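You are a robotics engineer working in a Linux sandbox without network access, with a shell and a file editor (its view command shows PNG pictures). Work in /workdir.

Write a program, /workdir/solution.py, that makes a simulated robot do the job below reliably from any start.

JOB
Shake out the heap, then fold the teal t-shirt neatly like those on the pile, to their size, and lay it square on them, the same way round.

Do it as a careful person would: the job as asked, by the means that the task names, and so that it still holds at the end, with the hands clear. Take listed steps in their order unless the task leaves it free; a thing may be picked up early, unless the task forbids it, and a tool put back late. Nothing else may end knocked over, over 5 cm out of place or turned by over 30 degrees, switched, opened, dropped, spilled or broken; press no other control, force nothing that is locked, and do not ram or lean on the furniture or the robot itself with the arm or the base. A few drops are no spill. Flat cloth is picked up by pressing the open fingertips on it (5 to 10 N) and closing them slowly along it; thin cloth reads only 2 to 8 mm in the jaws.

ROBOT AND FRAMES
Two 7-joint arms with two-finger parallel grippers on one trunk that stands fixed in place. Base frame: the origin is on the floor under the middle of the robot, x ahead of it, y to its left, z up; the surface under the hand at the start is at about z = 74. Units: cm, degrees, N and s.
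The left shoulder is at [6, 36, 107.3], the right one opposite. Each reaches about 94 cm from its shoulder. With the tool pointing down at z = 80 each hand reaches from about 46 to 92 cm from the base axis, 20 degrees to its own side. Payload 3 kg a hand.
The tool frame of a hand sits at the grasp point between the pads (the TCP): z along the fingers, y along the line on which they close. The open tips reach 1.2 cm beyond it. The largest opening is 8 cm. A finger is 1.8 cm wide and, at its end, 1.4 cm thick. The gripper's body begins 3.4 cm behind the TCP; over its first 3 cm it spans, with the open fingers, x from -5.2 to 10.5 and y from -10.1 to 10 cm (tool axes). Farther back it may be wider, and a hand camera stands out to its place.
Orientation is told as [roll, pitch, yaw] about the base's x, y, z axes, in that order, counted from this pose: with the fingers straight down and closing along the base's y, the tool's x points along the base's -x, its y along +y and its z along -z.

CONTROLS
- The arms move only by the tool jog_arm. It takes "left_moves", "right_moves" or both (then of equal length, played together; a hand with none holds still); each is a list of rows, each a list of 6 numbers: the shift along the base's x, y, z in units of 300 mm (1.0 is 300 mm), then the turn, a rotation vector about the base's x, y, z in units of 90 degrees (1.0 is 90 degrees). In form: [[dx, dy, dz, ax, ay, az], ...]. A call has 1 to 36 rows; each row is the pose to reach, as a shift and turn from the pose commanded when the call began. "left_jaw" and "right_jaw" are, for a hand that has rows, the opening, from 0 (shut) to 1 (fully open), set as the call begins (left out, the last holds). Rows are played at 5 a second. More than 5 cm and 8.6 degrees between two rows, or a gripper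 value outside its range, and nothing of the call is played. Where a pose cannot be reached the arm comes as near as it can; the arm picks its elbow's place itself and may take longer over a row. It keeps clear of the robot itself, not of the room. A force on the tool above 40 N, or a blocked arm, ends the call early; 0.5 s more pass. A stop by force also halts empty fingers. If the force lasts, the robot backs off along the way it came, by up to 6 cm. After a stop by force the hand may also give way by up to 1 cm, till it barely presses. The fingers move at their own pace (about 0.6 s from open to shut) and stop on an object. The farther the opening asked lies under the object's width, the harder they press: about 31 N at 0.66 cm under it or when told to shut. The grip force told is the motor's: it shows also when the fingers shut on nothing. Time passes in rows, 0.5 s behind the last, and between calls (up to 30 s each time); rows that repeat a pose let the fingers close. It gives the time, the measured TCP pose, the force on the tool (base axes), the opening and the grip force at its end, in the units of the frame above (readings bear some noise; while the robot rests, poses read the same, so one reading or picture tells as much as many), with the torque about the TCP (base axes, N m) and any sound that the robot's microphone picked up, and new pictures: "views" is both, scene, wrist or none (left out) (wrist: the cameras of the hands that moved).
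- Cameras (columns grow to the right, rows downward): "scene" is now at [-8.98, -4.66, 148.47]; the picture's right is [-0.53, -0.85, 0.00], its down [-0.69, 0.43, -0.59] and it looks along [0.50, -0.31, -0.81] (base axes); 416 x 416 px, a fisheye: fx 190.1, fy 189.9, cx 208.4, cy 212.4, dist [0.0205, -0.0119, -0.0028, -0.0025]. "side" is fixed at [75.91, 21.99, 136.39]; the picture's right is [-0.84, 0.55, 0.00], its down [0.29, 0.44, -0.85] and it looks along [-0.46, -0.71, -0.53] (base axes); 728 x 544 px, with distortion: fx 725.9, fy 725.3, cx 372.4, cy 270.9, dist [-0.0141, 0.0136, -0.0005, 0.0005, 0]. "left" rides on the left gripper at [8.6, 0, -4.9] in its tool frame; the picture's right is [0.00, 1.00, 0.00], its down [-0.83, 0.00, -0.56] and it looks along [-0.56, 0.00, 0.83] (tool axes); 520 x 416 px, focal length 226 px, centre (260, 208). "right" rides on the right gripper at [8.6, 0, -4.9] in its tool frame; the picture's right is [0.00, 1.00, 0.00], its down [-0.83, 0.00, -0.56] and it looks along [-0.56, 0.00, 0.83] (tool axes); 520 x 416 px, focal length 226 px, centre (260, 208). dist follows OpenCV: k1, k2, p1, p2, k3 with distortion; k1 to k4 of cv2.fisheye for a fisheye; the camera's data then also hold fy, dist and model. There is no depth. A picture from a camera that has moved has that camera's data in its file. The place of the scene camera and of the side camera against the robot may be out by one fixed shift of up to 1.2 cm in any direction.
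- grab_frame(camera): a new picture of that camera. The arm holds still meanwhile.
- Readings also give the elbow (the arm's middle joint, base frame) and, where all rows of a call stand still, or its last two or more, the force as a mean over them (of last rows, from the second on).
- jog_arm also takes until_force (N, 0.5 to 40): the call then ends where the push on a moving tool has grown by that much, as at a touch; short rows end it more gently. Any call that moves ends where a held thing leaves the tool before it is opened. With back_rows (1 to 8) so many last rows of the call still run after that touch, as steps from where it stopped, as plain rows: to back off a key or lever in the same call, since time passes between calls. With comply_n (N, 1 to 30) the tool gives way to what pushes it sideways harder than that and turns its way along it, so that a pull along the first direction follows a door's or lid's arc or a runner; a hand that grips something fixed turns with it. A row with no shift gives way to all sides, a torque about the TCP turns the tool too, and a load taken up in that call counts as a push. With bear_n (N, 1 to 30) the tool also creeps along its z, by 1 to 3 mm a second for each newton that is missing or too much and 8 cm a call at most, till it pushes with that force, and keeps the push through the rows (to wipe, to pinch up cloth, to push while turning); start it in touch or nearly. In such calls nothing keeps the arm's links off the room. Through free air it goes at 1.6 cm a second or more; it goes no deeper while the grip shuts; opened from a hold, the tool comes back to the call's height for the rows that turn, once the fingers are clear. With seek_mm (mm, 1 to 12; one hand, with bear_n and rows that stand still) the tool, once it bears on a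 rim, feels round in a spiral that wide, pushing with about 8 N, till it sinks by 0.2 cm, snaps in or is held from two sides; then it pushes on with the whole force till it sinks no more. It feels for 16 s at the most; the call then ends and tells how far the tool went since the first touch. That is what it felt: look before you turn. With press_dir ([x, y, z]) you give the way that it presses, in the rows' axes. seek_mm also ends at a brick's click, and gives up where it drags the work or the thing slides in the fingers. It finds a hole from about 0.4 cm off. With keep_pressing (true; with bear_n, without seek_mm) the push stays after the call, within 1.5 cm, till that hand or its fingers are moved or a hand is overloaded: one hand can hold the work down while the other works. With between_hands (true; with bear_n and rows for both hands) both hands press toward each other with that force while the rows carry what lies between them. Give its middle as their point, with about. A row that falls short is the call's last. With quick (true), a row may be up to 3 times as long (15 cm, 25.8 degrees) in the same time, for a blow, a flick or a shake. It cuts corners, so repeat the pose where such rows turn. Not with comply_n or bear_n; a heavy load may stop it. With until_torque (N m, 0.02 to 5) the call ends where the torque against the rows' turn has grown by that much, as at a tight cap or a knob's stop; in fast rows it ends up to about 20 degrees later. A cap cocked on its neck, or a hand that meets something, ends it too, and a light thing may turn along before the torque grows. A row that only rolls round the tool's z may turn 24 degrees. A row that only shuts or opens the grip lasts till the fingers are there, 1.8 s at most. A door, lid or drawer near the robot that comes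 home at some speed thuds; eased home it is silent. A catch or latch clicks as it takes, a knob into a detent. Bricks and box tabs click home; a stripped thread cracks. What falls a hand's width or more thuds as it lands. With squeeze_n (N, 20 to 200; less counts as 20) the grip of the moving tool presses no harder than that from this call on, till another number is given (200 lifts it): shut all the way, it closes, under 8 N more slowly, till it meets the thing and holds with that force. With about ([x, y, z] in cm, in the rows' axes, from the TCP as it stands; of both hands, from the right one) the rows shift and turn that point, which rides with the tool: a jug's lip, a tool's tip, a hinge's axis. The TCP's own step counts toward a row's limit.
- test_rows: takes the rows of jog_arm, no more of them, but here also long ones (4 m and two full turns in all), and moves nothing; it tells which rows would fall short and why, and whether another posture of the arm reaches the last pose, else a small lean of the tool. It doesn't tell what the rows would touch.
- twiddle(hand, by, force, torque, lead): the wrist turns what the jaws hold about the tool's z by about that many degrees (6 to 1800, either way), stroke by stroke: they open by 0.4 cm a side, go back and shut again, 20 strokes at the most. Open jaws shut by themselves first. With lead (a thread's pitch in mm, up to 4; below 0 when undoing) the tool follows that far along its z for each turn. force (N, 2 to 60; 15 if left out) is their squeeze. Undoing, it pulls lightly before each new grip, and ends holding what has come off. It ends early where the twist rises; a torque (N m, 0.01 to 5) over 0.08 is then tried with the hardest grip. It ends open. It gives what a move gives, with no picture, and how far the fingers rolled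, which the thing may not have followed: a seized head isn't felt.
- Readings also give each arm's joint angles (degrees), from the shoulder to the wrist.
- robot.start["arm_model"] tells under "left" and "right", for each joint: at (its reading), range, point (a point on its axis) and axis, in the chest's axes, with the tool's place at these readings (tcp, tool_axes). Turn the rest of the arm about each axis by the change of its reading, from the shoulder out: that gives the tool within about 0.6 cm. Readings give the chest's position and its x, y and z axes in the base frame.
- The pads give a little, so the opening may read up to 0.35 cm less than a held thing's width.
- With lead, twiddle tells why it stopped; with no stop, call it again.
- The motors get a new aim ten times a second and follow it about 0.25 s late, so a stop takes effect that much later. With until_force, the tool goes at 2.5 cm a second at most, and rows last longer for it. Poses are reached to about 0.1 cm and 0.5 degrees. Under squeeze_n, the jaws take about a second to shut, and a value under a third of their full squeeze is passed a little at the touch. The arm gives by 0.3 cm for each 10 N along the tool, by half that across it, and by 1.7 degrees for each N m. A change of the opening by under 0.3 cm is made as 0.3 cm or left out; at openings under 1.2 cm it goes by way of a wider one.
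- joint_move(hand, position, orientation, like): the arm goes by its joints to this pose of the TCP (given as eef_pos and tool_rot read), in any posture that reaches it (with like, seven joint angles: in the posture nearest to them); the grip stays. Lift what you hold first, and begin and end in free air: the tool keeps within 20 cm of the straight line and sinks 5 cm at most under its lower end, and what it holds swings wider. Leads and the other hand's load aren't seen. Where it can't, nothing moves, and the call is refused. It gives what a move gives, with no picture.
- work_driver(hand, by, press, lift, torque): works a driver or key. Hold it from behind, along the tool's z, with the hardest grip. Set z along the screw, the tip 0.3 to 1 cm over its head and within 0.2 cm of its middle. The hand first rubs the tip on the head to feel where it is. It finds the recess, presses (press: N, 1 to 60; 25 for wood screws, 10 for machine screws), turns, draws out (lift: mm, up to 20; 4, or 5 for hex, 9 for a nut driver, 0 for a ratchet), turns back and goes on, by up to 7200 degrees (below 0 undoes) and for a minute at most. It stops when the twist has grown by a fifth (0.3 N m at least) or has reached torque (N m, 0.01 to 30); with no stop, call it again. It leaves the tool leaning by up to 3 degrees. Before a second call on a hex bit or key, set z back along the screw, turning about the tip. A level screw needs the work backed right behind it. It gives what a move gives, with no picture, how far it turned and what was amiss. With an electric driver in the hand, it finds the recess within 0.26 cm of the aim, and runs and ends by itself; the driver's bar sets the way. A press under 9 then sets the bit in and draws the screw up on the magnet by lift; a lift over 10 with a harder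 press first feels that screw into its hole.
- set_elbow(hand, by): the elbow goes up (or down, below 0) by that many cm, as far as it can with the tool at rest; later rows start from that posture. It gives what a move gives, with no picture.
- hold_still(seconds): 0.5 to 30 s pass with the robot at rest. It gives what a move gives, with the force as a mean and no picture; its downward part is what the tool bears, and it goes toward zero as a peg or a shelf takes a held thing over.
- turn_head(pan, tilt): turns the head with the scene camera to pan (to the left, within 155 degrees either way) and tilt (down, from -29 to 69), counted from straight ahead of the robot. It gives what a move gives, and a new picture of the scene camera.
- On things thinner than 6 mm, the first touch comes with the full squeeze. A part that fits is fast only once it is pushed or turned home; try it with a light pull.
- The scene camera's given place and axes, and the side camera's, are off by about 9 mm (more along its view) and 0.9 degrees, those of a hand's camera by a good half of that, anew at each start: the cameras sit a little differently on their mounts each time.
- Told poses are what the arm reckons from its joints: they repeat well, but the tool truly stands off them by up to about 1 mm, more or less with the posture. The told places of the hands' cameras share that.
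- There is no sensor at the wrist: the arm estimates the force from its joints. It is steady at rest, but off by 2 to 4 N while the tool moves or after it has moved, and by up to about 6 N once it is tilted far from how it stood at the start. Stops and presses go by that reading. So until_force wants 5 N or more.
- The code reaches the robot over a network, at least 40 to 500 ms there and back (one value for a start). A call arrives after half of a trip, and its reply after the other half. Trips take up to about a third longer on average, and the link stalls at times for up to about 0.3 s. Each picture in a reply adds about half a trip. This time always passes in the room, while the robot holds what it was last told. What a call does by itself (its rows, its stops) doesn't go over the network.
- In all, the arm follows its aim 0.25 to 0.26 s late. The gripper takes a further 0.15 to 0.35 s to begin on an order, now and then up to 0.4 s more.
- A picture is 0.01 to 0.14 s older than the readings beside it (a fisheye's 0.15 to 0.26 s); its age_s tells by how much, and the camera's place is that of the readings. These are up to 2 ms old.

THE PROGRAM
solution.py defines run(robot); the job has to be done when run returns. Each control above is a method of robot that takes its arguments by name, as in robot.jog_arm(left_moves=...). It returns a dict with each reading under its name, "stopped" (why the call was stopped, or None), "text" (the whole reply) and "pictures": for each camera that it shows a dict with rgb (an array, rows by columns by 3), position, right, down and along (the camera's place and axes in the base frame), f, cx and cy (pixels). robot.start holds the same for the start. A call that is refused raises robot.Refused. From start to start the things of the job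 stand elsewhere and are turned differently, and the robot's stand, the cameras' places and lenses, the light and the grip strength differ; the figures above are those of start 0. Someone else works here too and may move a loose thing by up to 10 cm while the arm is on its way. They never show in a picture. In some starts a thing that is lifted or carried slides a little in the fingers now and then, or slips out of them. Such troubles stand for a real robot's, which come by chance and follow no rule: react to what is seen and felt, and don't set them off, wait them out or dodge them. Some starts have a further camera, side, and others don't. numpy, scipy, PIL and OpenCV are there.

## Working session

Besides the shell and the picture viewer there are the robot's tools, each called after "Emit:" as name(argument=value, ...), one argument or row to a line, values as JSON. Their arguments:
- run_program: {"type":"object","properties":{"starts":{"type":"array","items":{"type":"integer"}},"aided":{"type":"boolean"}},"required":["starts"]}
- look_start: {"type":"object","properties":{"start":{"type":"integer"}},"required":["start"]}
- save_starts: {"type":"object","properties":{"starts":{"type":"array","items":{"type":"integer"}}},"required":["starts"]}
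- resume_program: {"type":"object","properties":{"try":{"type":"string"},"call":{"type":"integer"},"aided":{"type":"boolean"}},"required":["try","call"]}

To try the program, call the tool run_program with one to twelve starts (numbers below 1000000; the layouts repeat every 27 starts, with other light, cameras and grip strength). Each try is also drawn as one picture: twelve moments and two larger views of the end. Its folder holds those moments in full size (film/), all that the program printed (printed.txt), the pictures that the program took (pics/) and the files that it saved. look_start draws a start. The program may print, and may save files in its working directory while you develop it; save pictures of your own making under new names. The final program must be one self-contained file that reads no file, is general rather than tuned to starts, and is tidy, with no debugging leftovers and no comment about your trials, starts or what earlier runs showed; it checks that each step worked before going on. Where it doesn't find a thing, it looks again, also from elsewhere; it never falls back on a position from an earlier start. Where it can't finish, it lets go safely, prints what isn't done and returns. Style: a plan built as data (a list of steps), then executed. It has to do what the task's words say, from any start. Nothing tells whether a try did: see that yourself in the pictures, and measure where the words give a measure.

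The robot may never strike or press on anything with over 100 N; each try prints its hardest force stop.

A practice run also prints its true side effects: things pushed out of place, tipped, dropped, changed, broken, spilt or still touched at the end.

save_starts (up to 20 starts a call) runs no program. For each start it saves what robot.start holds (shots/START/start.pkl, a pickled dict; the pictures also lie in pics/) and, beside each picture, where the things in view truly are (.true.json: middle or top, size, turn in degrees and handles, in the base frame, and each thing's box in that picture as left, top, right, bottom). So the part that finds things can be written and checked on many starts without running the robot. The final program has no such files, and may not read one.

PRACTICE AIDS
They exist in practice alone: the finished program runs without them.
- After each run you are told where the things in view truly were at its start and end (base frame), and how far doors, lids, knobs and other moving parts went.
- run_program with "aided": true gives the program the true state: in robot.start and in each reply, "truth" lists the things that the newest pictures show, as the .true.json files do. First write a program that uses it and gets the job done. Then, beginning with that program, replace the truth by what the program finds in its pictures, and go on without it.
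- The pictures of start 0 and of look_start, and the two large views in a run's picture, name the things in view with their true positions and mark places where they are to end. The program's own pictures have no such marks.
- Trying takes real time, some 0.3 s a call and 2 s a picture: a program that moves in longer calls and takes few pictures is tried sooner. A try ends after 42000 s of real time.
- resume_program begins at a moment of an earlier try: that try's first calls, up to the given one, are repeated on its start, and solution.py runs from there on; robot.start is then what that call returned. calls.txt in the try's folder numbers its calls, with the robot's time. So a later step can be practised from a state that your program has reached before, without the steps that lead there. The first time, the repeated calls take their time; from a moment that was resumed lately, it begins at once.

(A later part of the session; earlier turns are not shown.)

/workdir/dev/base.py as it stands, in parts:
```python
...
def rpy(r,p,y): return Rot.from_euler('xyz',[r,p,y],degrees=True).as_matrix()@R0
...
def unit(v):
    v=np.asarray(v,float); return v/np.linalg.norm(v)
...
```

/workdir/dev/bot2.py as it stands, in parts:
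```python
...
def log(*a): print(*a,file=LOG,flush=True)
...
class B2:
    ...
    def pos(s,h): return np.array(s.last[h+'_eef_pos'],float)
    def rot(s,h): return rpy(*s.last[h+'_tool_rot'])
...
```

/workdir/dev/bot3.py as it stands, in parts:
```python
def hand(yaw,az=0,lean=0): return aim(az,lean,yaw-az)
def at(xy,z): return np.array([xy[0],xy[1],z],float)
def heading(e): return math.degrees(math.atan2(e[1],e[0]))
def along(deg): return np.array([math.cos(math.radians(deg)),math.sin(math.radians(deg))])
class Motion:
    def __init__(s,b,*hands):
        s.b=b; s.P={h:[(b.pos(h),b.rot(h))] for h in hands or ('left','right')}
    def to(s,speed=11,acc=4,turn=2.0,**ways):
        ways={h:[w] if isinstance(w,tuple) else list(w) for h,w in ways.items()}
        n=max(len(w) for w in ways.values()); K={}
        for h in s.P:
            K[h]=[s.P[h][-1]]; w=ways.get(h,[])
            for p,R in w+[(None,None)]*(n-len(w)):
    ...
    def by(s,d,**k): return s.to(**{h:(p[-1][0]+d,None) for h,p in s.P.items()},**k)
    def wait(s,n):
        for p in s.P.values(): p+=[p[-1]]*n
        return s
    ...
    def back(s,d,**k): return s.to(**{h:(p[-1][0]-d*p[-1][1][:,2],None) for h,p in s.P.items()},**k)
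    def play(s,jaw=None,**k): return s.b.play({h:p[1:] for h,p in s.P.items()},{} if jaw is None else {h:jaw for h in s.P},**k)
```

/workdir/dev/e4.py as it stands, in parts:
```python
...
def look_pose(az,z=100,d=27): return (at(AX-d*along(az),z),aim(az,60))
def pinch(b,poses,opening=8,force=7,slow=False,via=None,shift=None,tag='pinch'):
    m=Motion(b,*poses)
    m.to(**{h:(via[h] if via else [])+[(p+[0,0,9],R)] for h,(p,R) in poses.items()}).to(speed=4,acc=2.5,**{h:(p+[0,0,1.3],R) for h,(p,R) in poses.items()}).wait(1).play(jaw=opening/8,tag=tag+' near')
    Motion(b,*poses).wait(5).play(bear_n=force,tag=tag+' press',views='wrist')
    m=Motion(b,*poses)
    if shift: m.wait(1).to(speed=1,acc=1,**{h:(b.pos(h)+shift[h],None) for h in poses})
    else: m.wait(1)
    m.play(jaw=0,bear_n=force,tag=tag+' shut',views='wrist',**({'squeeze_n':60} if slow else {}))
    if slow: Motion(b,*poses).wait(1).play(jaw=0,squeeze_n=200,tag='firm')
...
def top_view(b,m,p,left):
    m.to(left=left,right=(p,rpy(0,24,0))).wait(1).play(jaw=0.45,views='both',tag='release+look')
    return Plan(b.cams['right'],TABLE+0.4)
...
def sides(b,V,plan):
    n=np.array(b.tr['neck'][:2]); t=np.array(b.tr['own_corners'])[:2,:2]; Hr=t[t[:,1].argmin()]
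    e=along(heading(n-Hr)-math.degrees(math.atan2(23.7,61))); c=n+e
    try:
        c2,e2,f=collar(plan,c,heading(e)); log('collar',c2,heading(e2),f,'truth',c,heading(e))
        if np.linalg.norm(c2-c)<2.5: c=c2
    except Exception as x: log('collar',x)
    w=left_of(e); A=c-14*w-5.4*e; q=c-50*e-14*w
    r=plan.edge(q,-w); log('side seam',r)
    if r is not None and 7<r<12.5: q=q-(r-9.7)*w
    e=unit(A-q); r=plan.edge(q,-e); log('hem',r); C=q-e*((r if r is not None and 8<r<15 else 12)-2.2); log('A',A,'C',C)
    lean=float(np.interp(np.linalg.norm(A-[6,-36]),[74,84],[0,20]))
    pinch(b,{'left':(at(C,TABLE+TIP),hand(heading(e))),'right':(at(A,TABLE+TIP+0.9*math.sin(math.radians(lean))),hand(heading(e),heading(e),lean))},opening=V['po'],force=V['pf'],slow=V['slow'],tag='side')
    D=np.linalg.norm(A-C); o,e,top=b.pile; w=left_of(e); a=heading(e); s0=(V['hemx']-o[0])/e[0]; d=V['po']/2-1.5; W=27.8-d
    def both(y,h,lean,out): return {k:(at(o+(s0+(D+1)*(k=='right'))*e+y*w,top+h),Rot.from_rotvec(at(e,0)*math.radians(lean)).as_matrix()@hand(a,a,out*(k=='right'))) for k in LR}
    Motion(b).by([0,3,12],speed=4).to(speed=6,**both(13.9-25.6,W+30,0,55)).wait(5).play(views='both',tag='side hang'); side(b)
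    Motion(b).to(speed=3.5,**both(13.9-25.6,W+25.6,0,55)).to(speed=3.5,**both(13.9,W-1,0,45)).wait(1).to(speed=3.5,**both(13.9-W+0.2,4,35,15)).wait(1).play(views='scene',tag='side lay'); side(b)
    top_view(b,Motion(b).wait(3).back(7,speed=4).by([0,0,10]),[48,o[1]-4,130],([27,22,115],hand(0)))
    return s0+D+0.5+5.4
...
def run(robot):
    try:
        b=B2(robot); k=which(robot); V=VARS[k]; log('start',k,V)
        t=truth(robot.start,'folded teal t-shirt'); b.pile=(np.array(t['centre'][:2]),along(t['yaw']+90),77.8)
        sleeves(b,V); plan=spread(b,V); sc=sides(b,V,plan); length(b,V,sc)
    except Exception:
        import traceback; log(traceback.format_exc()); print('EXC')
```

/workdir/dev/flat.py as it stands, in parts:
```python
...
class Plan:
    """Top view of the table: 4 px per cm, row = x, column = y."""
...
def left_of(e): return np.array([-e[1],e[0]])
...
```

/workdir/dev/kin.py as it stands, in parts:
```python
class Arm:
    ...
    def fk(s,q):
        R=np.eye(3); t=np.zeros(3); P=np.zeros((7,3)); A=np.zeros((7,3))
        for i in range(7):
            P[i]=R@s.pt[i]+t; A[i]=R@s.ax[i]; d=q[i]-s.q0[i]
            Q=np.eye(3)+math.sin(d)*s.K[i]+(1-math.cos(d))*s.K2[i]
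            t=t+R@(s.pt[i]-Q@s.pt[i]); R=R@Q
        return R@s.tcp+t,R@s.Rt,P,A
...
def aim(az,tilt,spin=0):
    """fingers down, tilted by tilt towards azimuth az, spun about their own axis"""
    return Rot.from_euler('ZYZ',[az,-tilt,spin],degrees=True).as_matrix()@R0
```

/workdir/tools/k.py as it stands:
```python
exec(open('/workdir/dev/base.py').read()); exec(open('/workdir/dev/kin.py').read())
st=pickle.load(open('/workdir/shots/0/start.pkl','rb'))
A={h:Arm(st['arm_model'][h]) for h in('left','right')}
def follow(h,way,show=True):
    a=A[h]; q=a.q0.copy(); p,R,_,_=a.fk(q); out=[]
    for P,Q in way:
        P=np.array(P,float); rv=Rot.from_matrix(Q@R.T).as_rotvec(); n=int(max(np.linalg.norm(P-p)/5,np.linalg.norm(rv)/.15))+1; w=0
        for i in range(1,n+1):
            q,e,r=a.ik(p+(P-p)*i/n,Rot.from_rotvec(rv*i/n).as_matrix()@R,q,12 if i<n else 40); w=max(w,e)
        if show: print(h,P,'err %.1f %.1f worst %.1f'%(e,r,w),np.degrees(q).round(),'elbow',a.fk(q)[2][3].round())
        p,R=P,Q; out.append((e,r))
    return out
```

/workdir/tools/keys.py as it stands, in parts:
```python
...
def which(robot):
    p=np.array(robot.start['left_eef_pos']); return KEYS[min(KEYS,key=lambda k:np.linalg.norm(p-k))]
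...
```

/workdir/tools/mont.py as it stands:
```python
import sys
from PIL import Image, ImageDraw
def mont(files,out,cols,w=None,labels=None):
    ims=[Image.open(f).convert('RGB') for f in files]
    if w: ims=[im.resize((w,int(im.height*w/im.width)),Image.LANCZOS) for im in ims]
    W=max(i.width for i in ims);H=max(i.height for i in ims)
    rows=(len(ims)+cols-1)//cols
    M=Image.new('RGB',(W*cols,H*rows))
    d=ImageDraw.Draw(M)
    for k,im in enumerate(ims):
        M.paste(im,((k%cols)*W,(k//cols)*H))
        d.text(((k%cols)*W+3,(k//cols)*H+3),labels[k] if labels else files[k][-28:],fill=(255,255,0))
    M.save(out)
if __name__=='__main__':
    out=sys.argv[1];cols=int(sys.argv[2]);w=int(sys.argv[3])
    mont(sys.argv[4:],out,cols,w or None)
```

```bash
cd /workdir; python3 - <<'E'
s=open('dev/bot3.py').read()
s=s.replace("class Motion:","""def ease(h,p,R):
    \"\"\"Leans the hand where its wrist would come too near to its own shoulder.\"\"\"
    shoulder=np.array([6,SIDE[h]*36,107.3])
    for _ in range(40):
        d=p-21*R[:,2]-shoulder
        if np.linalg.norm(d)>=28.5: break
        R=Rot.from_rotvec(0.02*unit(np.cross(d,R[:,2]))).as_matrix()@R
    return p,R
class Motion:""")
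s=s.replace("s.b.play({h:p[1:] for h,p in s.P.items()}","s.b.play({h:[ease(h,*q) for q in p[1:]] for h,p in s.P.items()}")
open('dev/bot3.py','w').write(s)
E
./mk.sh dev/base.py dev/kin.py dev/keys.py dev/bot2.py dev/bot3.py dev/tips.py dev/flat.py dev/e4.py; python3 tools/fake.py 0 2 3 5 6 8 10 11 12 1 13 20; grep -A1 -E 'SHORT|Trace|Error' /tmp/dry/log.txt | grep -v -E '^--|turn_head' | sed 's/F\[[^]]*\]//g' | cut -c1-110 | head -30
```

```text
   SHORT right [ 33. -45.  83.] 1.0 1 [ -50.   -8.   40.  173.   43.   16. -149.]
   SHORT right [ 30. -45.  80.] 2.3 2 [ -51.   -1.   34.  173.   26.   14. -140.]
#19 lay t=49.0 w=0  | l [25.21, -2.14, 80.05]  o7.99 | r [29.76, -45.44, 80.05]  o7.99
   SHORT right [ 30. -45.  80.] 2.3 2 [ -45.   -1.   28.  173.   25.   14. -139.]
   SHORT right [ 30. -45.  80.] 2.4 2 [ -41.   -1.   23.  173.   25.   14. -139.]
   SHORT right [ 30. -45.  80.] 2.4 2 [ -38.   -1.   20.  173.   25.   14. -139.]
   SHORT right [ 28. -45.  82.] 2.7 2 [ -45.   -8.   25.  173.   21.   24. -138.]
   SHORT right [ 27. -45.  83.] 2.8 2 [ -55.  -14.   35.  173.   26.   34. -142.]
   SHORT right [ 27. -45.  86.] 1.3 1 [ -63.  -25.   47.  173.   35.   45. -148.]
#20 release+look t=53.0 w=0  | l [27.0, 12.0, 115.0]  o7.99 | r [50.0, -27.0, 138.0]  o7.99
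   SHORT right [ 30. -44.  80.] 2.5 2 [-62.  -2.  48. 173.  27.  15. -48.]
#20 lay t=50.0 w=0  | l [25.34, -3.33, 80.05]  o8.0 | r [29.64, -44.25, 80.05]  o8.0
   SHORT right [ 30. -44.  80.] 2.6 2 [-56.  -2.  42. 173.  26.  15. -47.]
   SHORT right [ 30. -44.  80.] 2.7 2 [-52.  -2.  37. 173.  25.  15. -46.]
   SHORT right [ 30. -44.  80.] 2.7 2 [-48.  -2.  33. 173.  25.  15. -46.]
   SHORT right [ 28. -44.  82.] 2.6 2 [-57.  -9.  42. 173.  27.  26. -49.]
   SHORT right [ 27. -44.  83.] 1.7 1 [-67. -18.  54. 173.  34.  39. -54.]
#21 release+look t=54.0 w=0  | l [27.0, 12.0, 115.0]  o8.0 | r [50.0, -27.0, 138.0]  o8.0
   SHORT right [ 33. -45.  83.] 1.0 1 [ -51.   -8.   40.  173.   43.   16. -149.]
   SHORT right [ 30. -45.  80.] 2.3 2 [ -51.   -1.   34.  173.   26.   14. -140.]
#20 lay t=50.0 w=0  | l [25.21, -2.14, 80.05]  o8.01 | r [29.76, -45.44, 80.05]  o8.01
   SHORT right [ 30. -45.  80.] 2.3 2 [ -46.   -1.   28.  173.   26.   14. -139.]
   SHORT right [ 30. -45.  80.] 2.4 2 [ -41.   -1.   24.  173.   25.   14. -139.]
   SHORT right [ 30. -45.  80.] 2.4 2 [ -38.   -1.   21.  173.   25.   14. -139.]
   SHORT right [ 28. -45.  82.] 2.7 2 [ -45.   -8.   26.  173.   22.   24. -138.]
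   SHORT right [ 27. -45.  83.] 2.8 2 [ -56.  -15.   36.  173.   26.   34. -142.]
   SHORT right [ 27. -45.  86.] 1.3 1 [ -64.  -25.   48.  173.   35.   45. -148.]
#21 release+look t=54.0 w=0  | l [27.0, 12.0, 115.0]  o8.01 | r [50.0, -27.0, 138.0]  o8.01
   SHORT right [ 30. -44.  80.] 2.6 2 [-62.  -2.  48. 173.  27.  15. -48.]
#20 lay t=50.0 w=0  | l [25.34, -3.33, 80.05]  o7.99 | r [29.64, -44.25, 80.05]  o7.99
```

```bash
cd /workdir/tools; python3 - <<'E'
exec(open('k.py').read())
a=A['right']; p,R,P,Ax=a.fk(a.q0); print(np.degrees(a.lim).round(), ((P-p)@R).round(1))
for q4 in (173,165,30,25):
    q=a.q0.copy(); q[3]=np.radians(q4); p,R,P,Ax=a.fk(q); print(q4,np.linalg.norm(P[5]-P[1]))
E
```

```text
[[-164.  164.]
 [ -99.   99.]
 [-164.  164.]
 [   6.  174.]
 [-164.  164.]
 [ -33.  179.]
 [-209.  119.]] [[ 31.2   9.6  -3.3]
 [ 31.2   9.6  -3.3]
 [ 49.7  16.8 -27.9]
 [ 43.6  15.  -33.1]
 [  8.3   2.9 -20.7]
 [  8.3   2.9 -20.7]
 [  0.   -0.  -10. ]]
173 21.82665194392451
165 26.373599599890344
30 71.90547867583193
25 71.92556016029332
```

```bash
cd /workdir; python3 - <<'E'
s=open('dev/bot3.py').read()
s=s.replace("""        d=p-21*R[:,2]-shoulder
        if np.linalg.norm(d)>=28.5: break""","""        d=p-20.7*R[:,2]-shoulder
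        if math.hypot(d@R[:,2],np.linalg.norm(np.cross(d,R[:,2]))-8.8)>=23: break""")
open('dev/bot3.py','w').write(s)
E
./mk.sh dev/base.py dev/kin.py dev/keys.py dev/bot2.py dev/bot3.py dev/tips.py dev/flat.py dev/e4.py; python3 tools/fake.py 0 2 3 5 6 8 10 11 12 1 13 20; grep -A1 -E 'SHORT|Trace|Error' /tmp/dry/log.txt | grep -v -E '^--|turn_head' | sed 's/F\[[^]]*\]//g' | cut -c1-110 | head -30
cp solution.py /tmp/e4_full.py
cat > dev/k1.py <<'E'
def run(robot):
    b=B2(robot); k=which(robot)
    def rep(tag,T):
        log('  ERR',tag,*[(np.linalg.norm(b.pos(h)-T[h][0]).round(2),np.degrees(Rot.from_matrix(b.rot(h)@T[h][1].T).magnitude()).round(1),b.last[h+'_joint angles']) for h in T])
    def go(tag,T,**k):
        Motion(b).to(**T).play(tag=tag,**k); rep(tag,T)
    w=np.array([0,1.])
    def R(h,lean,splay=8): return Rot.from_rotvec(at(w,0)*math.radians(-lean)).as_matrix()@hand(-SIDE[h]*90,-SIDE[h]*90,splay)
    go('pre',{h:([48,-10+SIDE[h]*20,110],R(h,0)) for h in LR})
    for half in (12,10,9): go(f'F{half}',{h:([48,-10+SIDE[h]*half,92],R(h,0)) for h in LR},views='scene')
    go('Fhang',{h:([71,-10+SIDE[h]*10,117],R(h,25)) for h in LR})
    go('Fend',{h:([30,-12+SIDE[h]*10,88],R(h,10)) for h in LR},views='scene')
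    go('pre',{h:([48,-10+SIDE[h]*20,110],hand(0)) for h in LR})
    for half in (13,12,10.5): go(f'X{half}',{h:([48,-10+SIDE[h]*half,92],hand(0)) for h in LR},views='scene')
    go('park',{'left':([27,12,115],hand(0)),'right':([50,-27,138],rpy(0,24,0))},views='both')
    go('side',{'left':([29,-38,95],hand(0)),'right':([83,-32,92],hand(0,0,5))},views='scene')
    go('sidehang',{'left':([26,-20,133],hand(0)),'right':([81,-17,133],hand(0,0,55))},views='scene')
    go('apex',{'left':([26,6,102],hand(0)),'right':([81,9,102],hand(0,0,45))},views='scene')
    go('end',{'left':([26,-22,90],hand(0,90,35)),'right':([81,-20,90],hand(0,70,35))},views='scene')
    go('park',{'left':([27,22,115],hand(0)),'right':([48,-12,130],rpy(0,24,0))},views='both')
    go('park2',{'left':([30,28,115],hand(0)),'right':([48,-12,116],rpy(0,24,0))},views='both')
E
./mk.sh dev/base.py dev/kin.py dev/keys.py dev/bot2.py dev/bot3.py dev/tips.py dev/flat.py dev/e4.py dev/k1.py
```

```text
   SHORT right [ 36. -21.  92.] 2.0 5 [ -54.   23.   92.  142.  143.  -32. -206.]
   SHORT right [ 36. -21.  94.] 4.9 13 [ -60.   31.   97.  140.  143.  -32. -208.]
   SHORT right [ 37. -20.  96.] 5.9 16 [ -57.   27.   94.  135.  149.  -32. -207.]
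   SHORT right [ 39. -19.  99.] 8.4 23 [ -47.   20.   83.  125.  161.  -32. -205.]
   SHORT right [ 41. -17. 103.] 13.9 39 [ -36.   22.   76.  111.  163.  -32. -188.]
   SHORT right [ 44. -14. 107.] 19.9 57 [ -28.   25.   73.   94.  163.  -32. -170.]
   SHORT right [ 46. -12. 111.] 25.4 76 [ -23.   29.   73.   76.  163.  -32. -152.]
   SHORT right [ 48. -10. 114.] 28.6 88 [ -21.   32.   75.   65.  163.  -32. -138.]
   SHORT right [ 49. -10. 116.] 29.7 94 [ -22.   33.   78.   60.  163.  -32. -130.]
   SHORT right [ 49. -10. 116.] 29.9 94 [ -23.   34.   79.   60.  163.  -32. -130.]
#39 release+look t=94.6 w=0  | l [30.0, 28.0, 115.0]  o8.01 | r [48.6, -9.5, 116.0]  o8.01
   SHORT right [ 49. -12. 115.] 29.2 91 [ -25.   32.   77.   63.  163.  -32. -139.]
   SHORT right [ 49. -16. 112.] 26.7 81 [ -28.   29.   72.   72.  163.  -32. -157.]
   SHORT right [ 50. -22. 109.] 21.8 64 [ -31.   25.   65.   84.  163.  -32. -182.]
   SHORT right [ 51. -27. 105.] 16.7 48 [ -38.   24.   62.   95.  162.  -32. -206.]
   SHORT right [ 52. -33. 102.] 16.0 46 [ -60.   43.   88.  105.  141.  -32. -208.]
   SHORT right [ 52. -37.  99.] 18.9 54 [ -68.   62.  101.  110.  127.  -32. -208.]
   SHORT right [ 53. -40.  98.] 21.8 63 [ -72.   73.  107.  111.  122.  -32. -208.]
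   SHORT right [ 53. -40.  98.] 22.0 64 [ -72.   73.  108.  110.  122.  -32. -208.]
#41 jog_arm t=97.0 w=0  | l [30.0, 28.0, 115.0]  o8.01 | r [52.6, -39.5, 98.0]  o8.01
   SHORT left [ 26. -29.  95.] 0.6 1 [-90. -87.  72.  25.  89. 131.  62.]
   SHORT left [ 26. -29.  98.] 1.0 1 [-88. -87.  64.  29.  95. 135.  59.]
#28 release+look t=73.2 w=0  | l [27.0, 22.0, 115.0]  o8.0 | r [48.0, -15.3, 130.0]  o8.0
```

Emit:
run_program(
  starts=[0],
)

```text
start 0: the program ran to its end; ended at 35 s after 17 calls; force stops 0; side effects: none; picture: runs/010_start0/film.png
truly, at the start (base frame, cm): teal t-shirt middle [58.0, -39.7, 78.4], its own corners (two of the hem, then the upper outer ends) [[48.6, -40.5, 74.4], [59.1, -37.9, 74.2], [50.0, -52.3, 75.2], [51.1, -33.8, 74.1]], the middle of its top edge [68.9, -42.9, 74.5], 12% lying open; folded teal t-shirt middle [53.8, -6.5, 76.9], turned -87.0 degrees; folded teal t-shirt middle [55.4, -5.8, 74.9], turned -90.0 degrees
truly, at the end (base frame, cm): teal t-shirt middle [58.0, -39.7, 78.4], its own corners (two of the hem, then the upper outer ends) [[48.6, -40.5, 74.4], [59.1, -37.9, 74.2], [50.0, -52.3, 75.2], [51.1, -33.8, 74.1]], the middle of its top edge [68.9, -42.9, 74.5], 12% lying open; folded teal t-shirt middle [53.8, -6.5, 76.9], turned -87.0 degrees; folded teal t-shirt middle [55.4, -5.8, 74.9], turned -90.0 degrees
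```

```bash
cd /workdir; sed 's/F\[[^]]*\]//g; s/np.float64//g' runs/010_start0/log.txt | cut -c1-250; python3 tools/mont.py /tmp/a8.png 5 330 runs/010_start0/p0{04,06,10,12,15}_scene.png runs/010_start0/p0{11,16,17}_right.png  runs/010_start0/p0{13,14}_scene.png
```

```text
#1 pre t=1.9 w=4  | l [47.94, 9.98, 110.04]  o7.99 | r [47.99, -29.98, 109.98]  o7.99
  ERR pre ((0.07), (0.4), [41.9, -13.1, -11.7, 129.7, 5.3, 58.9, -62.3]) ((0.03), (0.3), [9.7, -23.3, -4.2, 138.8, 7.2, 63.8, -87.7])
#2 F12 t=3.4 w=4  | l [48.05, 2.03, 91.95]  o7.99 | r [47.95, -22.05, 91.98]  o7.99
  ERR F12 ((0.08), (0.3), [44.7, 9.9, -6.6, 132.0, 13.3, 34.2, -62.3]) ((0.07), (0.5), [15.8, -3.6, 1.4, 149.2, 13.9, 32.8, -83.8])
#3 F10 t=4.4 w=3  | l [47.94, -0.06, 92.03]  o7.99 | r [48.06, -19.98, 92.03]  o7.99
  ERR F10 ((0.09), (0.3), [45.6, 11.5, -5.8, 129.6, 12.8, 34.8, -60.2]) ((0.07), (0.3), [17.0, -2.5, 2.6, 147.7, 14.3, 33.2, -82.2])
#4 F9 t=5.4 w=3  | l [48.03, -0.99, 92.0]  o7.99 | r [48.01, -19.0, 92.01]  o7.99
  ERR F9 ((0.03), (0.5), [45.8, 12.3, -5.3, 128.7, 12.9, 34.2, -60.0]) ((0.01), (0.4), [17.6, -2.3, 3.4, 147.8, 14.5, 32.1, -81.2])
#5 Fhang t=8.0 w=6  | l [70.98, -0.05, 116.97]  o7.99 | r [70.97, -20.02, 117.0]  o7.99
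  ERR Fhang ((0.06), (0.4), [42.0, 19.9, -14.5, 86.5, -0.1, 48.5, -61.8]) ((0.04), (0.5), [13.1, 5.4, 0.3, 105.9, 3.5, 42.9, -80.8])
#6 Fend t=10.8 w=7  | l [30.06, -1.94, 87.97]  o7.99 | r [30.03, -21.9, 87.9]  o7.99
  ERR Fend ((0.09), (0.4), [55.9, 2.3, 0.0, 154.2, -18.3, 12.0, -17.6]) ((0.14), (24.2), [21.8, -18.2, 9.2, 169.8, 7.8, 40.1, -67.5])
#7 pre t=13.7 w=6  | l [47.99, 9.99, 110.03]  o7.99 | r [47.96, -30.07, 110.06]  o7.99
  ERR pre ((0.03), (0.2), [43.0, -10.7, -10.5, 126.1, -2.4, 64.3, 33.6]) ((0.1), (0.3), [-6.4, -23.6, 13.2, 138.0, 5.7, 65.1, 3.6])
#8 X13 t=15.4 w=4  | l [48.04, 3.0, 92.05]  o7.99 | r [48.03, -22.94, 91.99]  o7.99
  ERR X13 ((0.06), (0.2), [44.5, 10.2, -6.3, 130.1, 1.4, 39.7, 37.2]) ((0.07), (0.4), [-3.7, -3.8, 21.2, 148.5, 2.2, 34.8, 15.6])
#9 X12 t=16.4 w=3  | l [47.98, 1.94, 92.0]  o7.99 | r [47.93, -22.06, 92.05]  o7.99
  ERR X12 ((0.06), (0.5), [44.7, 11.3, -5.7, 128.5, 2.2, 40.6, 37.4]) ((0.1), (0.2), [-3.1, -3.5, 21.7, 147.9, 2.6, 35.3, 16.3])
#10 X10.5 t=17.4 w=3  | l [47.98, 0.51, 91.99]  o7.99 | r [47.98, -20.51, 91.98]  o7.99
  ERR X10.5 ((0.02), (0.2), [45.6, 12.5, -5.3, 126.8, 1.4, 40.7, 39.3]) ((0.03), (0.4), [-2.3, -2.4, 22.8, 146.7, 1.5, 35.8, 19.5])
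#11 park t=20.4 w=8  | l [27.03, 12.02, 114.97]  o7.99 | r [50.09, -27.08, 138.02]  o7.99
  ERR park ((0.05), (0.2), [50.3, -44.5, -1.1, 146.5, -1.0, 77.8, 49.7]) ((0.12), (0.3), [-3.4, 10.2, 15.4, 55.7, 3.3, 137.7, 14.3])
#12 side t=24.2 w=10  | l [28.63, -27.99, 98.93]  o7.99 | r [78.58, -31.34, 98.02]  o7.99
    ['left hand out of reach, approached as far as the arm can: row 6 (row 6: the arm would meet the other arm; short by 6.9 cm and 0.0 degrees)', 'right hand out of reach, approached as far as the arm can: row 6 (row 6: the arm would meet the other 
  ERR side ((10.76), (0.3), [60.6, 27.4, 11.8, 93.1, -6.1, 59.9, 74.3]) ((7.5), (4.0), [-24.7, 43.4, 40.1, 78.2, -28.8, 67.5, 17.8])
#13 sidehang t=26.0 w=4  | l [28.6, -27.94, 99.17]  o7.99 | r [78.83, -30.04, 101.14]  o7.99
    ['left hand out of reach, approached as far as the arm can: row 1 (row 1: the arm would meet the other arm; short by 2.8 cm and 0.0 degrees)']
  ERR sidehang ((34.85), (0.2), [60.6, 27.2, 11.8, 93.1, -6.0, 60.2, 74.3]) ((34.49), (49.4), [-25.3, 39.6, 41.0, 81.0, -28.5, 63.9, 19.1])
#14 apex t=28.2 w=5  | l [25.91, 5.98, 101.99]  o7.99 | r [80.88, 9.03, 101.97]  o7.99
  ERR apex ((0.09), (0.3), [52.7, -30.0, 3.7, 156.3, 2.5, 53.5, 54.6]) ((0.13), (0.5), [20.0, 53.6, 23.5, 59.7, -63.9, 42.7, 67.9])
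#15 end t=30.8 w=6  | l [26.03, -17.73, 91.89]  o7.99 | r [81.02, -16.54, 91.57]  o7.99
    ['left hand out of reach, approached as far as the arm can: row 4 (row 4: the arm would meet the other arm; short by 1.2 cm and 1.0 degrees)']
  ERR end ((4.67), (5.0), [41.0, 38.5, 39.0, 93.0, -28.0, 88.4, 88.8]) ((3.8), (5.2), [-32.2, 62.3, 57.5, 86.8, -33.3, 33.8, 22.1])
#16 park t=33.2 w=8  | l [27.02, 21.97, 114.97]  o7.99 | r [48.09, -12.19, 129.73]  o7.99
  ERR park ((0.05), (0.4), [24.7, -58.7, 6.1, 153.5, 5.4, 85.0, 27.0]) ((0.34), (0.3), [-43.9, 20.7, 86.1, 77.2, -4.7, 118.9, 43.5])
#17 park2 t=35.0 w=5  | l [29.98, 28.01, 114.96]  o7.99 | r [47.97, -12.06, 116.09]  o7.99
  ERR park2 ((0.05), (0.1), [20.4, -58.2, -1.4, 153.4, -1.1, 84.8, 19.8]) ((0.11), (0.5), [-58.4, 19.0, 93.4, 102.6, -4.0, 98.5, 38.5])
```

View /tmp/a8.png

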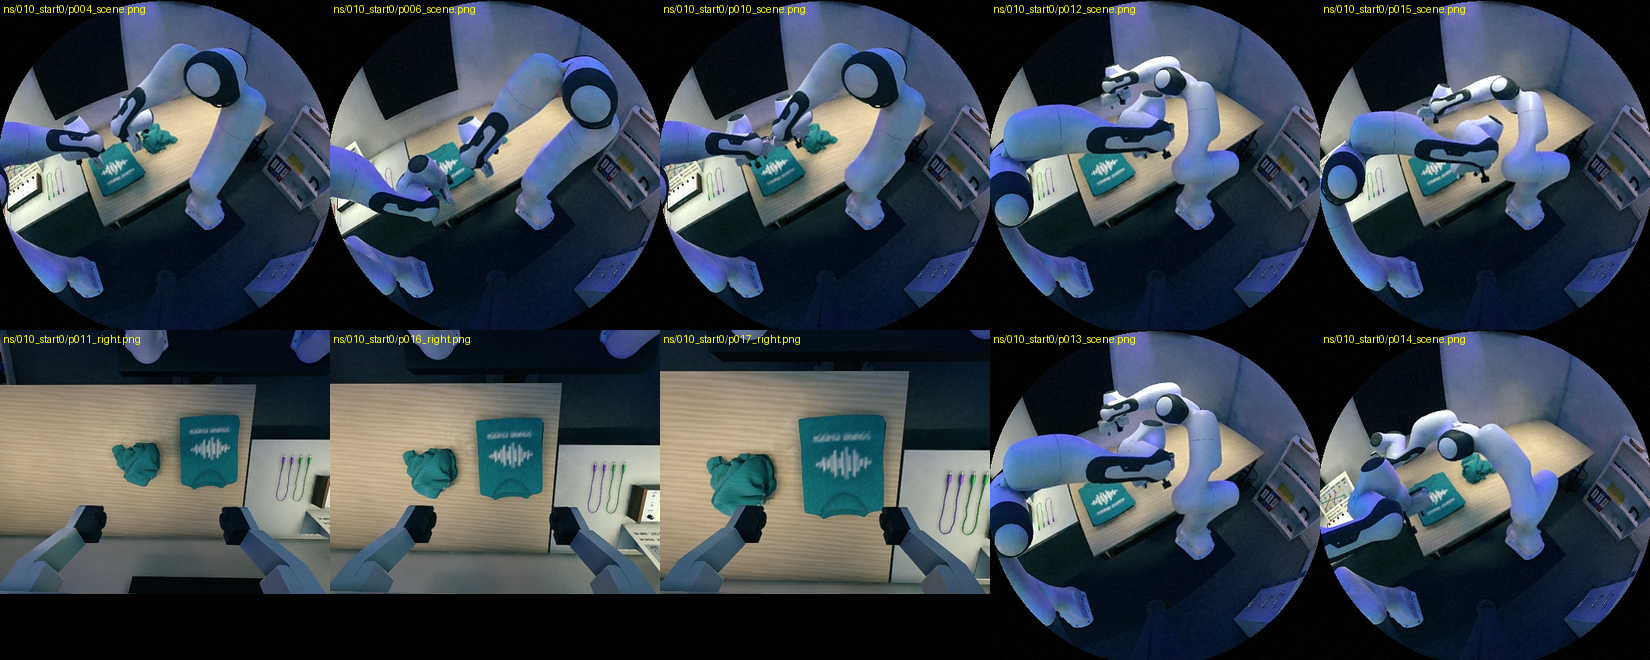

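```bash
cd /workdir; python3 - <<'E'
s=open('dev/e4.py').read()
i=s.index("    lean=float(np.interp(np.linalg.norm(A-[6,-36])"); j=s.index("def run(robot)")
s=s[:i]+'''    lean=float(np.interp(np.linalg.norm(A-[6,-36]),[74,84],[0,20])); a0=heading(e); D=np.linalg.norm(A-C); P=dict(opening=V['po'],force=V['pf'],slow=V['slow'])
    pinch(b,{'left':(at(C,TABLE+TIP),hand(a0))},tag='C',other={'right':([55,-68,112],hand(0))},**P)
    aside=A-(D-5)*along(a0-28)
    pinch(b,{'right':(at(A,TABLE+TIP+0.9*math.sin(math.radians(lean))),hand(a0,a0,lean))},tag='A',other={'left':[(at(C+3*e,86),None),(at(aside,92),hand(a0-28))]},**P)
    o,ep,top=b.pile; a=heading(ep)-(70 if V['last']=='F' else 90); e=along(a); w=left_of(e); d=V['po']/2-1.5; W=27.8-d
    o=o+2*ep+3*e if V['last']=='F' else o-23*e
    def both(y,h,lean,out=0): return {k:(at(o+(31.6-(D+1)*(k=='left'))*e+y*w,top+h-(2.2 if k=='right' else 0.8)),Rot.from_rotvec(at(e,0)*math.radians(lean)).as_matrix()@hand(a)) for k in LR}
    T=both(13.9-25.6,W+31,0); mid=(T['left'][0]+T['right'][0]+b.pos('left')+b.pos('right'))/4; am=(a0-28+a)/2
    Motion(b).to(speed=8,**{h:[(mid-SIDE[h]*at(along(am),0)*(D-3)/2,hand(am)),T[h]] for h in LR}).wait(6).play(views='both',tag='side hang'); side(b)
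    Motion(b).to(speed=3.5,**both(13.9-25.6,W+25.6,0)).to(speed=3.5,**both(13.9,W-1,20)).wait(1).to(speed=3.5,**both(13.9-W+0.2,4.5,30)).wait(1).play(views='scene',tag='side lay'); side(b)
    top_view(b,Motion(b).wait(3).back(5,speed=4).by([0,0,10]),[o[0]-4,o[1]-12,128],([30,30,115],hand(-60)))
    return o,a
def length(b,V,strip):
    o,e,top=b.pile; w=left_of(e); a=heading(e); kind,across,half=V['last'],V['across'],V['half']
    os_,as_=strip; es=along(as_); ws=left_of(es); sc=(np.array(b.tr['neck'][:2])-os_)@es+1.0; log('collar at',sc,'lateral',(np.array(b.tr['neck'][:2])-os_)@ws)
    if abs(sc-37)>5: sc=37
    def R(h,a,lean): return Rot.from_rotvec(at(along(a+90),0)*math.radians(-lean)).as_matrix()@hand(a if across else a-SIDE[h]*90,a-SIDE[h]*90,0 if across else 4)
    s=sc-36.0 if kind=='F' else sc-(5.0 if across else 6.0)
    pinch(b,{h:(at(os_+s*es+SIDE[h]*half*ws,top+TIP+0.7),R(h,as_,0)) for h in LR},opening=V['lo'],force=V['lf'],slow=V['slow'],tag='length',
          via={'left':[(at(os_+s*es+(half+4)*ws+[0,8],104),R('left',as_,0))],'right':[(at(os_+s*es-half*ws+[0,-12],104),R('right',as_,0))]},
          shift={h:at(-SIDE[h]*1.5*ws,0) for h in LR} if across else None)
    half=np.linalg.norm(b.pos('left')-b.pos('right'))/2+0.2; d=0.5 if across else V['lo']/2-1.5
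    def both(s,h,lean,a1=a): return {k:(at(o+s*e+SIDE[k]*half*along(a1+90),top+h),R(k,a1,lean)) for k in LR}
    def turn(s,h,lean):
        W=[both(s*u,h*(0.7+0.3*u),lean*u,as_+(a-as_)*u) for u in (0,.33,.67,1)]; return {k:[q[k] for q in W] for k in LR}
    if kind=='F':
        W=36.8-d
        Motion(b).to(speed=7,**turn(17.6,W+6,25)).wait(6).play(views='both',tag='length hang'); side(b)
        Motion(b).to(speed=3,**both(17.6,W,25)).to(speed=3,**both(18.6-W+0.2,3.5,25)).wait(1).play(views='scene',tag='length lay'); side(b)
    else:
        W=37.0-(5.0 if across else 7.5)
        Motion(b).to(speed=7,**turn(6.4,W+30,30)).wait(6).play(views='both',tag='length hang'); side(b)
        Motion(b).to(speed=3.5,**both(6.4,W+25,30)).to(speed=3.5,**both(-18.4,W-1,0)).wait(1).to(speed=3.5,**both(-18.4+W-0.2,3.5,-15)).wait(1).play(views='scene',tag='length lay'); side(b)
    top_view(b,Motion(b).wait(3).back(3,speed=3).to(**{h:(b.pos(h)+[3,SIDE[h]*5,15],R(h,a,0)) for h in LR}),[o[0]-4,o[1]-2,116],([36,30,115],hand(-60))); side(b)
    Motion(b,'right').to(right=([o[0],o[1]-32,98],aim(90,10))).wait(1).play(views='wrist')
def var(**k): return {**dict(hem='x',slow=False,po=8,pf=7,last='F',across=False,half=10,lo=8,lf=7),**k}
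VARS={0:var(),2:var(hem='y',slow=True),3:var(slow=True,lf=12,pf=12),5:var(hem='y',half=12.3,slow=True),6:var(po=5,lo=5,slow=True),
      8:var(hem='y',across=True,half=12.5,slow=True),1:var(across=True,half=13,po=6.5),11:var(hem='y',lf=4,pf=4,slow=True),12:var(hem='y',half=11.2,lf=10,po=6.5,lo=6.5),
      17:var(half=9,lf=20,pf=10,slow=True),10:var(last='S',slow=True,half=10.5),23:var(hem='y',last='S',across=True,half=12.5,slow=True)}
'''+s[j:]
s=s.replace("sc=sides(b,V,plan); length(b,V,sc)","strip=sides(b,V,plan); length(b,V,strip)")
s=s.replace("""shift=None,tag='pinch'):
    m=Motion(b,*poses)
    m.to(**{h:(via[h] if via else [])+[(p+[0,0,9],R)] for h,(p,R) in poses.items()})""","""shift=None,tag='pinch',other={}):
    m=Motion(b,*poses,*other)
    m.to(**other,**{h:(via[h] if via else [])+[(p+[0,0,9],R)] for h,(p,R) in poses.items()})""")
s=s.replace(".wait(1).play(jaw=opening/8,tag=tag+' near')",".wait(1).play(jaw={h:opening/8 for h in poses},tag=tag+' near')")
open('dev/e4.py','w').write(s)
s=open('dev/bot3.py').read()
s=s.replace("{} if jaw is None else {h:jaw for h in s.P}","{} if jaw is None else jaw if isinstance(jaw,dict) else {h:jaw for h in s.P}")
open('dev/bot3.py','w').write(s)
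E
cat > dev/ghost.py <<'E'
_play=B2.play; _call=B2.call
def gplay(s,poses,jaws={},**k):
    k.pop('bear_n',0); k['views']='wrist' if k.get('tag') in('hang','look','release+look') else None
    def up(p):
        d=np.linalg.norm(p[:2]-[58,-41]); return np.r_[p[:2],max(p[2],float(np.interp(d,[24,40],[93,83])))]
    P={}
    for h,v in poses.items():
        P[h]=[(up(p),R) for p,R in v]
    r=_play(s,P,{},**k)
    t=s.last['t']; s.seen=getattr(s,'seen',0)+(k.get('tag')=='release+look')
    C,N=[([[36,3,92],[42,0,120],[42,0,130],[51,3,98]],[42,0,150]),([[31,-34,74],[29,-81,74],[0,0,0],[0,0,0]],[0,0,0]),([[23,-1,74],[28,-47.5,74],[0,0,0],[0,0,0]],[86,-17.6,74])][min(s.seen,2)]
    s.tr=dict(own_corners=C,neck=N); return r
B2.play=gplay
def side(b): pass
def collar(*a): raise Exception('ghost')
Plan.edge=lambda *a:None
E
./mk.sh dev/base.py dev/kin.py dev/keys.py dev/bot2.py dev/bot3.py dev/tips.py dev/flat.py dev/e4.py; python3 tools/fake.py 0 2 3 5 6 8 1 11 12 17 10 23; grep -A1 -E 'SHORT|Trace|Error|^start' /tmp/dry/log.txt | grep -v -E '^--|turn_head' | sed 's/F\[[^]]*\]//g' | cut -c1-110 | awk '/SHORT/{n++; if(n>2) next} !/SHORT/{n=0} 1' | head -70
```

```text
start 0 {'hem': 'x', 'slow': False, 'po': 8, 'pf': 7, 'last': 'F', 'across': False, 'half': 10, 'lo': 8, 'lf':
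start 2 {'hem': 'y', 'slow': True, 'po': 8, 'pf': 7, 'last': 'F', 'across': False, 'half': 10, 'lo': 8, 'lf': 
start 3 {'hem': 'x', 'slow': True, 'po': 8, 'pf': 12, 'last': 'F', 'across': False, 'half': 10, 'lo': 8, 'lf':
start 5 {'hem': 'y', 'slow': True, 'po': 8, 'pf': 7, 'last': 'F', 'across': False, 'half': 12.3, 'lo': 8, 'lf'
start 6 {'hem': 'x', 'slow': True, 'po': 5, 'pf': 7, 'last': 'F', 'across': False, 'half': 10, 'lo': 5, 'lf': 
start 8 {'hem': 'y', 'slow': True, 'po': 8, 'pf': 7, 'last': 'F', 'across': True, 'half': 12.5, 'lo': 8, 'lf':
start 1 {'hem': 'x', 'slow': False, 'po': 6.5, 'pf': 7, 'last': 'F', 'across': True, 'half': 13, 'lo': 8, 'lf'
   SHORT left [26.  3. 90.] 1.8 2 [163.  88. -92. 155.  85.  78.  12.]
#39 release+look t=98.2 w=0  | l [36.0, 30.0, 115.0]  o8.0 | r [39.2, -12.6, 116.0]  o8.0
start 11 {'hem': 'y', 'slow': True, 'po': 8, 'pf': 4, 'last': 'F', 'across': False, 'half': 10, 'lo': 8, 'lf':
start 12 {'hem': 'y', 'slow': False, 'po': 6.5, 'pf': 7, 'last': 'F', 'across': False, 'half': 11.2, 'lo': 6.5
start 17 {'hem': 'x', 'slow': True, 'po': 8, 'pf': 10, 'last': 'F', 'across': False, 'half': 9, 'lo': 8, 'lf':
start 10 {'hem': 'x', 'slow': True, 'po': 8, 'pf': 7, 'last': 'S', 'across': False, 'half': 10.5, 'lo': 8, 'lf
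   SHORT left [46. 37. 82.] 1.2 4 [ -7.  19.   5. 167.  -1. -32. -93.]
   SHORT left [46. 37. 82.] 1.2 4 [ -8.  19.   6. 167.  -1. -32. -94.]
#32 side lay t=78.0 w=0  | l [45.82, 36.99, 81.5]  o8.0 | r [44.85, -18.4, 80.1]  o8.0
   SHORT left [46. 37. 82.] 1.2 4 [ -8.  19.   6. 167.  -1. -32. -94.]
   SHORT left [46. 37. 82.] 1.2 4 [ -8.  19.   6. 167.  -1. -32. -94.]
#34 release+look t=82.0 w=0  | l [30.0, 30.0, 115.0]  o8.0 | r [52.6, 1.0, 128.0]  o8.0
   SHORT left [ 70. -10. 104.] 0.8 1 [  34.   59.    2.   30.    0.   93. -144.]
   SHORT left [ 69. -14.  97.] 1.1 1 [  37.   64.    3.   33.   -0.   86. -143.]
#35 length near t=85.6 w=0  | l [66.56, -18.18, 81.0]  o8.0 | r [45.56, -17.82, 81.0]  o8.0
   SHORT left [ 67. -18.  81.] 1.5 1 [  40.   76.    3.   33.   -0.   73. -140.]
   SHORT left [ 67. -18.  81.] 1.5 1 [  40.   76.    3.   33.   -0.   73. -140.]
#36 length press t=87.4 w=0  | l [66.56, -18.18, 81.0]  o8.0 | r [45.56, -17.82, 81.0]  o8.0
   SHORT left [ 67. -18.  81.] 1.5 1 [  40.   76.    3.   33.   -0.   73. -140.]
   SHORT right [ 46. -18.  81.] 1.9 9 [ 163.  -42. -127.  124.  120.  -32.  -99.]
#37 length shut t=88.4 w=0  | l [66.56, -18.18, 81.0]  o8.0 | r [45.56, -17.82, 81.0]  o8.0
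   SHORT left [ 67. -18.  81.] 1.5 1 [  40.   76.    3.   33.   -0.   73. -140.]
   SHORT right [ 46. -18.  81.] 1.9 9 [ 163.  -42. -127.  124.  120.  -32.  -99.]
#38 firm t=89.4 w=0  | l [66.56, -18.18, 81.0]  o8.0 | r [45.56, -17.82, 81.0]  o8.0
   SHORT left [ 67. -17.  85.] 0.9 1 [  40.   75.    3.   31.   -0.   77. -140.]
   SHORT left [ 67. -13. 104.] 0.6 1 [  37.   61.    4.   27.   -1.   94. -142.]
#39 length hang t=94.2 w=0  | l [62.79, 0.59, 137.3]  o8.0 | r [62.41, -20.81, 137.3]  o8.0
   SHORT right [ 62. -21. 135.] 20.7 70 [ 137.  -38.  -65.   68.  120.  -32. -208.]
   SHORT right [ 62. -21. 132.] 19.8 65 [ 136.  -37.  -68.   72.  121.  -32. -208.]
#41 length lay t=100.4 w=0  | l [67.29, 0.51, 81.3]  o8.0 | r [66.91, -20.89, 81.3]  o8.0
   SHORT right [ 67. -21.  81.] 18.6 66 [ 157.  -81.  -98.   65.  116.  -32. -208.]
   SHORT right [ 67. -21.  81.] 18.6 66 [ 157.  -81.  -98.   65.  116.  -32. -208.]
#43 release+look t=104.4 w=0  | l [36.0, 30.0, 115.0]  o8.0 | r [52.2, -12.0, 116.0]  o8.0
   SHORT right [ 52. -14. 115.] 29.2 93 [ 157.  -32. -109.   59.  163.  -32. -145.]
   SHORT right [ 53. -18. 112.] 27.0 83 [ 155.  -29. -115.   66.  163.  -32. -163.]
#45 jog_arm t=106.8 w=0  | l [36.0, 30.0, 115.0]  o8.0 | r [56.2, -42.0, 98.0]  o8.0
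start 23 {'hem': 'y', 'slow': True, 'po': 8, 'pf': 7, 'last': 'S', 'across': True, 'half': 12.5, 'lo': 8, 'lf'
   SHORT right [ 46. -17. 101.] 1.3 4 [116. -11. -83. 126. 158. -32. -67.]
   SHORT right [ 47. -13. 108.] 8.8 25 [136. -20. -97. 107. 162. -32. -86.]
#34 release+look t=82.0 w=0  | l [30.0, 30.0, 115.0]  o8.0 | r [50.9, -1.03, 128.0]  o8.0
   SHORT left [ 73. -10.  98.] 0.8 1 [ 34.  68.   3.  24.  -3.  87. -49.]
   SHORT left [ 71. -14.  92.] 0.9 1 [ 37.  73.   1.  24.  -1.  82. -47.]
#35 length near t=85.4 w=0  | l [70.22, -15.24, 81.0]  o8.0 | r [45.36, -17.85, 81.0]  o8.0
   SHORT left [ 70. -15.  81.] 1.3 1 [ 39.  83.   0.  21.  -0.  75. -45.]
   SHORT left [ 70. -15.  81.] 1.3 1 [ 39.  83.   0.  21.  -0.  75. -45.]
#36 length press t=87.2 w=0  | l [70.22, -15.24, 81.0]  o8.0 | r [45.36, -17.85, 81.0]  o8.0
   SHORT left [ 70. -15.  81.] 1.3 1 [ 39.  83.   0.  21.  -0.  75. -45.]
   SHORT left [ 69. -15.  81.] 0.8 1 [ 39.  81.   0.  25.  -0.  73. -45.]
#37 length shut t=88.6 w=0  | l [68.73, -15.4, 81.0]  o8.0 | r [46.85, -17.69, 81.0]  o8.0
   SHORT right [ 47. -18.  81.] 3.0 13 [ 163.  -44. -129.  117.  128.  -32.  -26.]
#38 firm t=89.6 w=0  | l [68.73, -15.4, 81.0]  o8.0 | r [46.85, -17.69, 81.0]  o8.0
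   SHORT left [ 69. -13. 105.] 0.5 1 [ 38.  61.   0.  27.  -0.  91. -46.]
   SHORT left [ 69. -12. 111.] 1.7 2 [ 37.  53.   0.  32.  -0.  94. -47.]
#39 length hang t=94.4 w=0  | l [62.49, -0.09, 139.8]  o8.0 | r [64.84, -22.37, 139.8]  o8.0
   SHORT right [ 65. -22. 137.] 15.8 59 [ 163.  -19. -126.   48.  151.  -32. -161.]
   SHORT right [ 65. -22. 135.] 15.5 55 [ 163.  -19. -128.   52.  152.  -32. -161.]
#41 length lay t=100.8 w=0  | l [69.46, 0.64, 81.3]  o8.0 | r [71.8, -21.64, 81.3]  o8.0
   SHORT right [ 72. -22.  81.] 18.6 60 [ 163.  -71. -133.   46.  132.  -32. -158.]
   SHORT right [ 72. -22.  81.] 18.6 60 [ 163.  -71. -133.   46.  132.  -32. -158.]
#43 release+look t=104.6 w=0  | l [36.0, 30.0, 115.0]  o8.0 | r [53.3, -13.9, 116.0]  o8.0
   SHORT right [ 54. -16. 115.] 29.3 94 [ 156.  -31. -111.   58.  163.  -32. -147.]
   SHORT right [ 54. -20. 112.] 27.1 84 [ 155.  -29. -118.   65.  163.  -32. -166.]
#45 jog_arm t=107.0 w=0  | l [36.0, 30.0, 115.0]  o8.0 | r [57.3, -43.9, 98.0]  o8.0
```

```bash
cd /workdir; sed -i "s/10:var(last='S'/15:var(last='S'/; s/23:var(hem='y',last='S'/9:var(hem='y',last='S'/; s/else o-23\*e/else o-24*e+2*ep/; s/both(13.9-W+0.2,4.5,30)/both(13.9-W+0.2,4.5,30 if V['last']=='F' else 8)/" dev/e4.py; ./mk.sh dev/base.py dev/kin.py dev/keys.py dev/bot2.py dev/bot3.py dev/tips.py dev/flat.py dev/e4.py dev/ghost.py
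```

```text
(no output)
```

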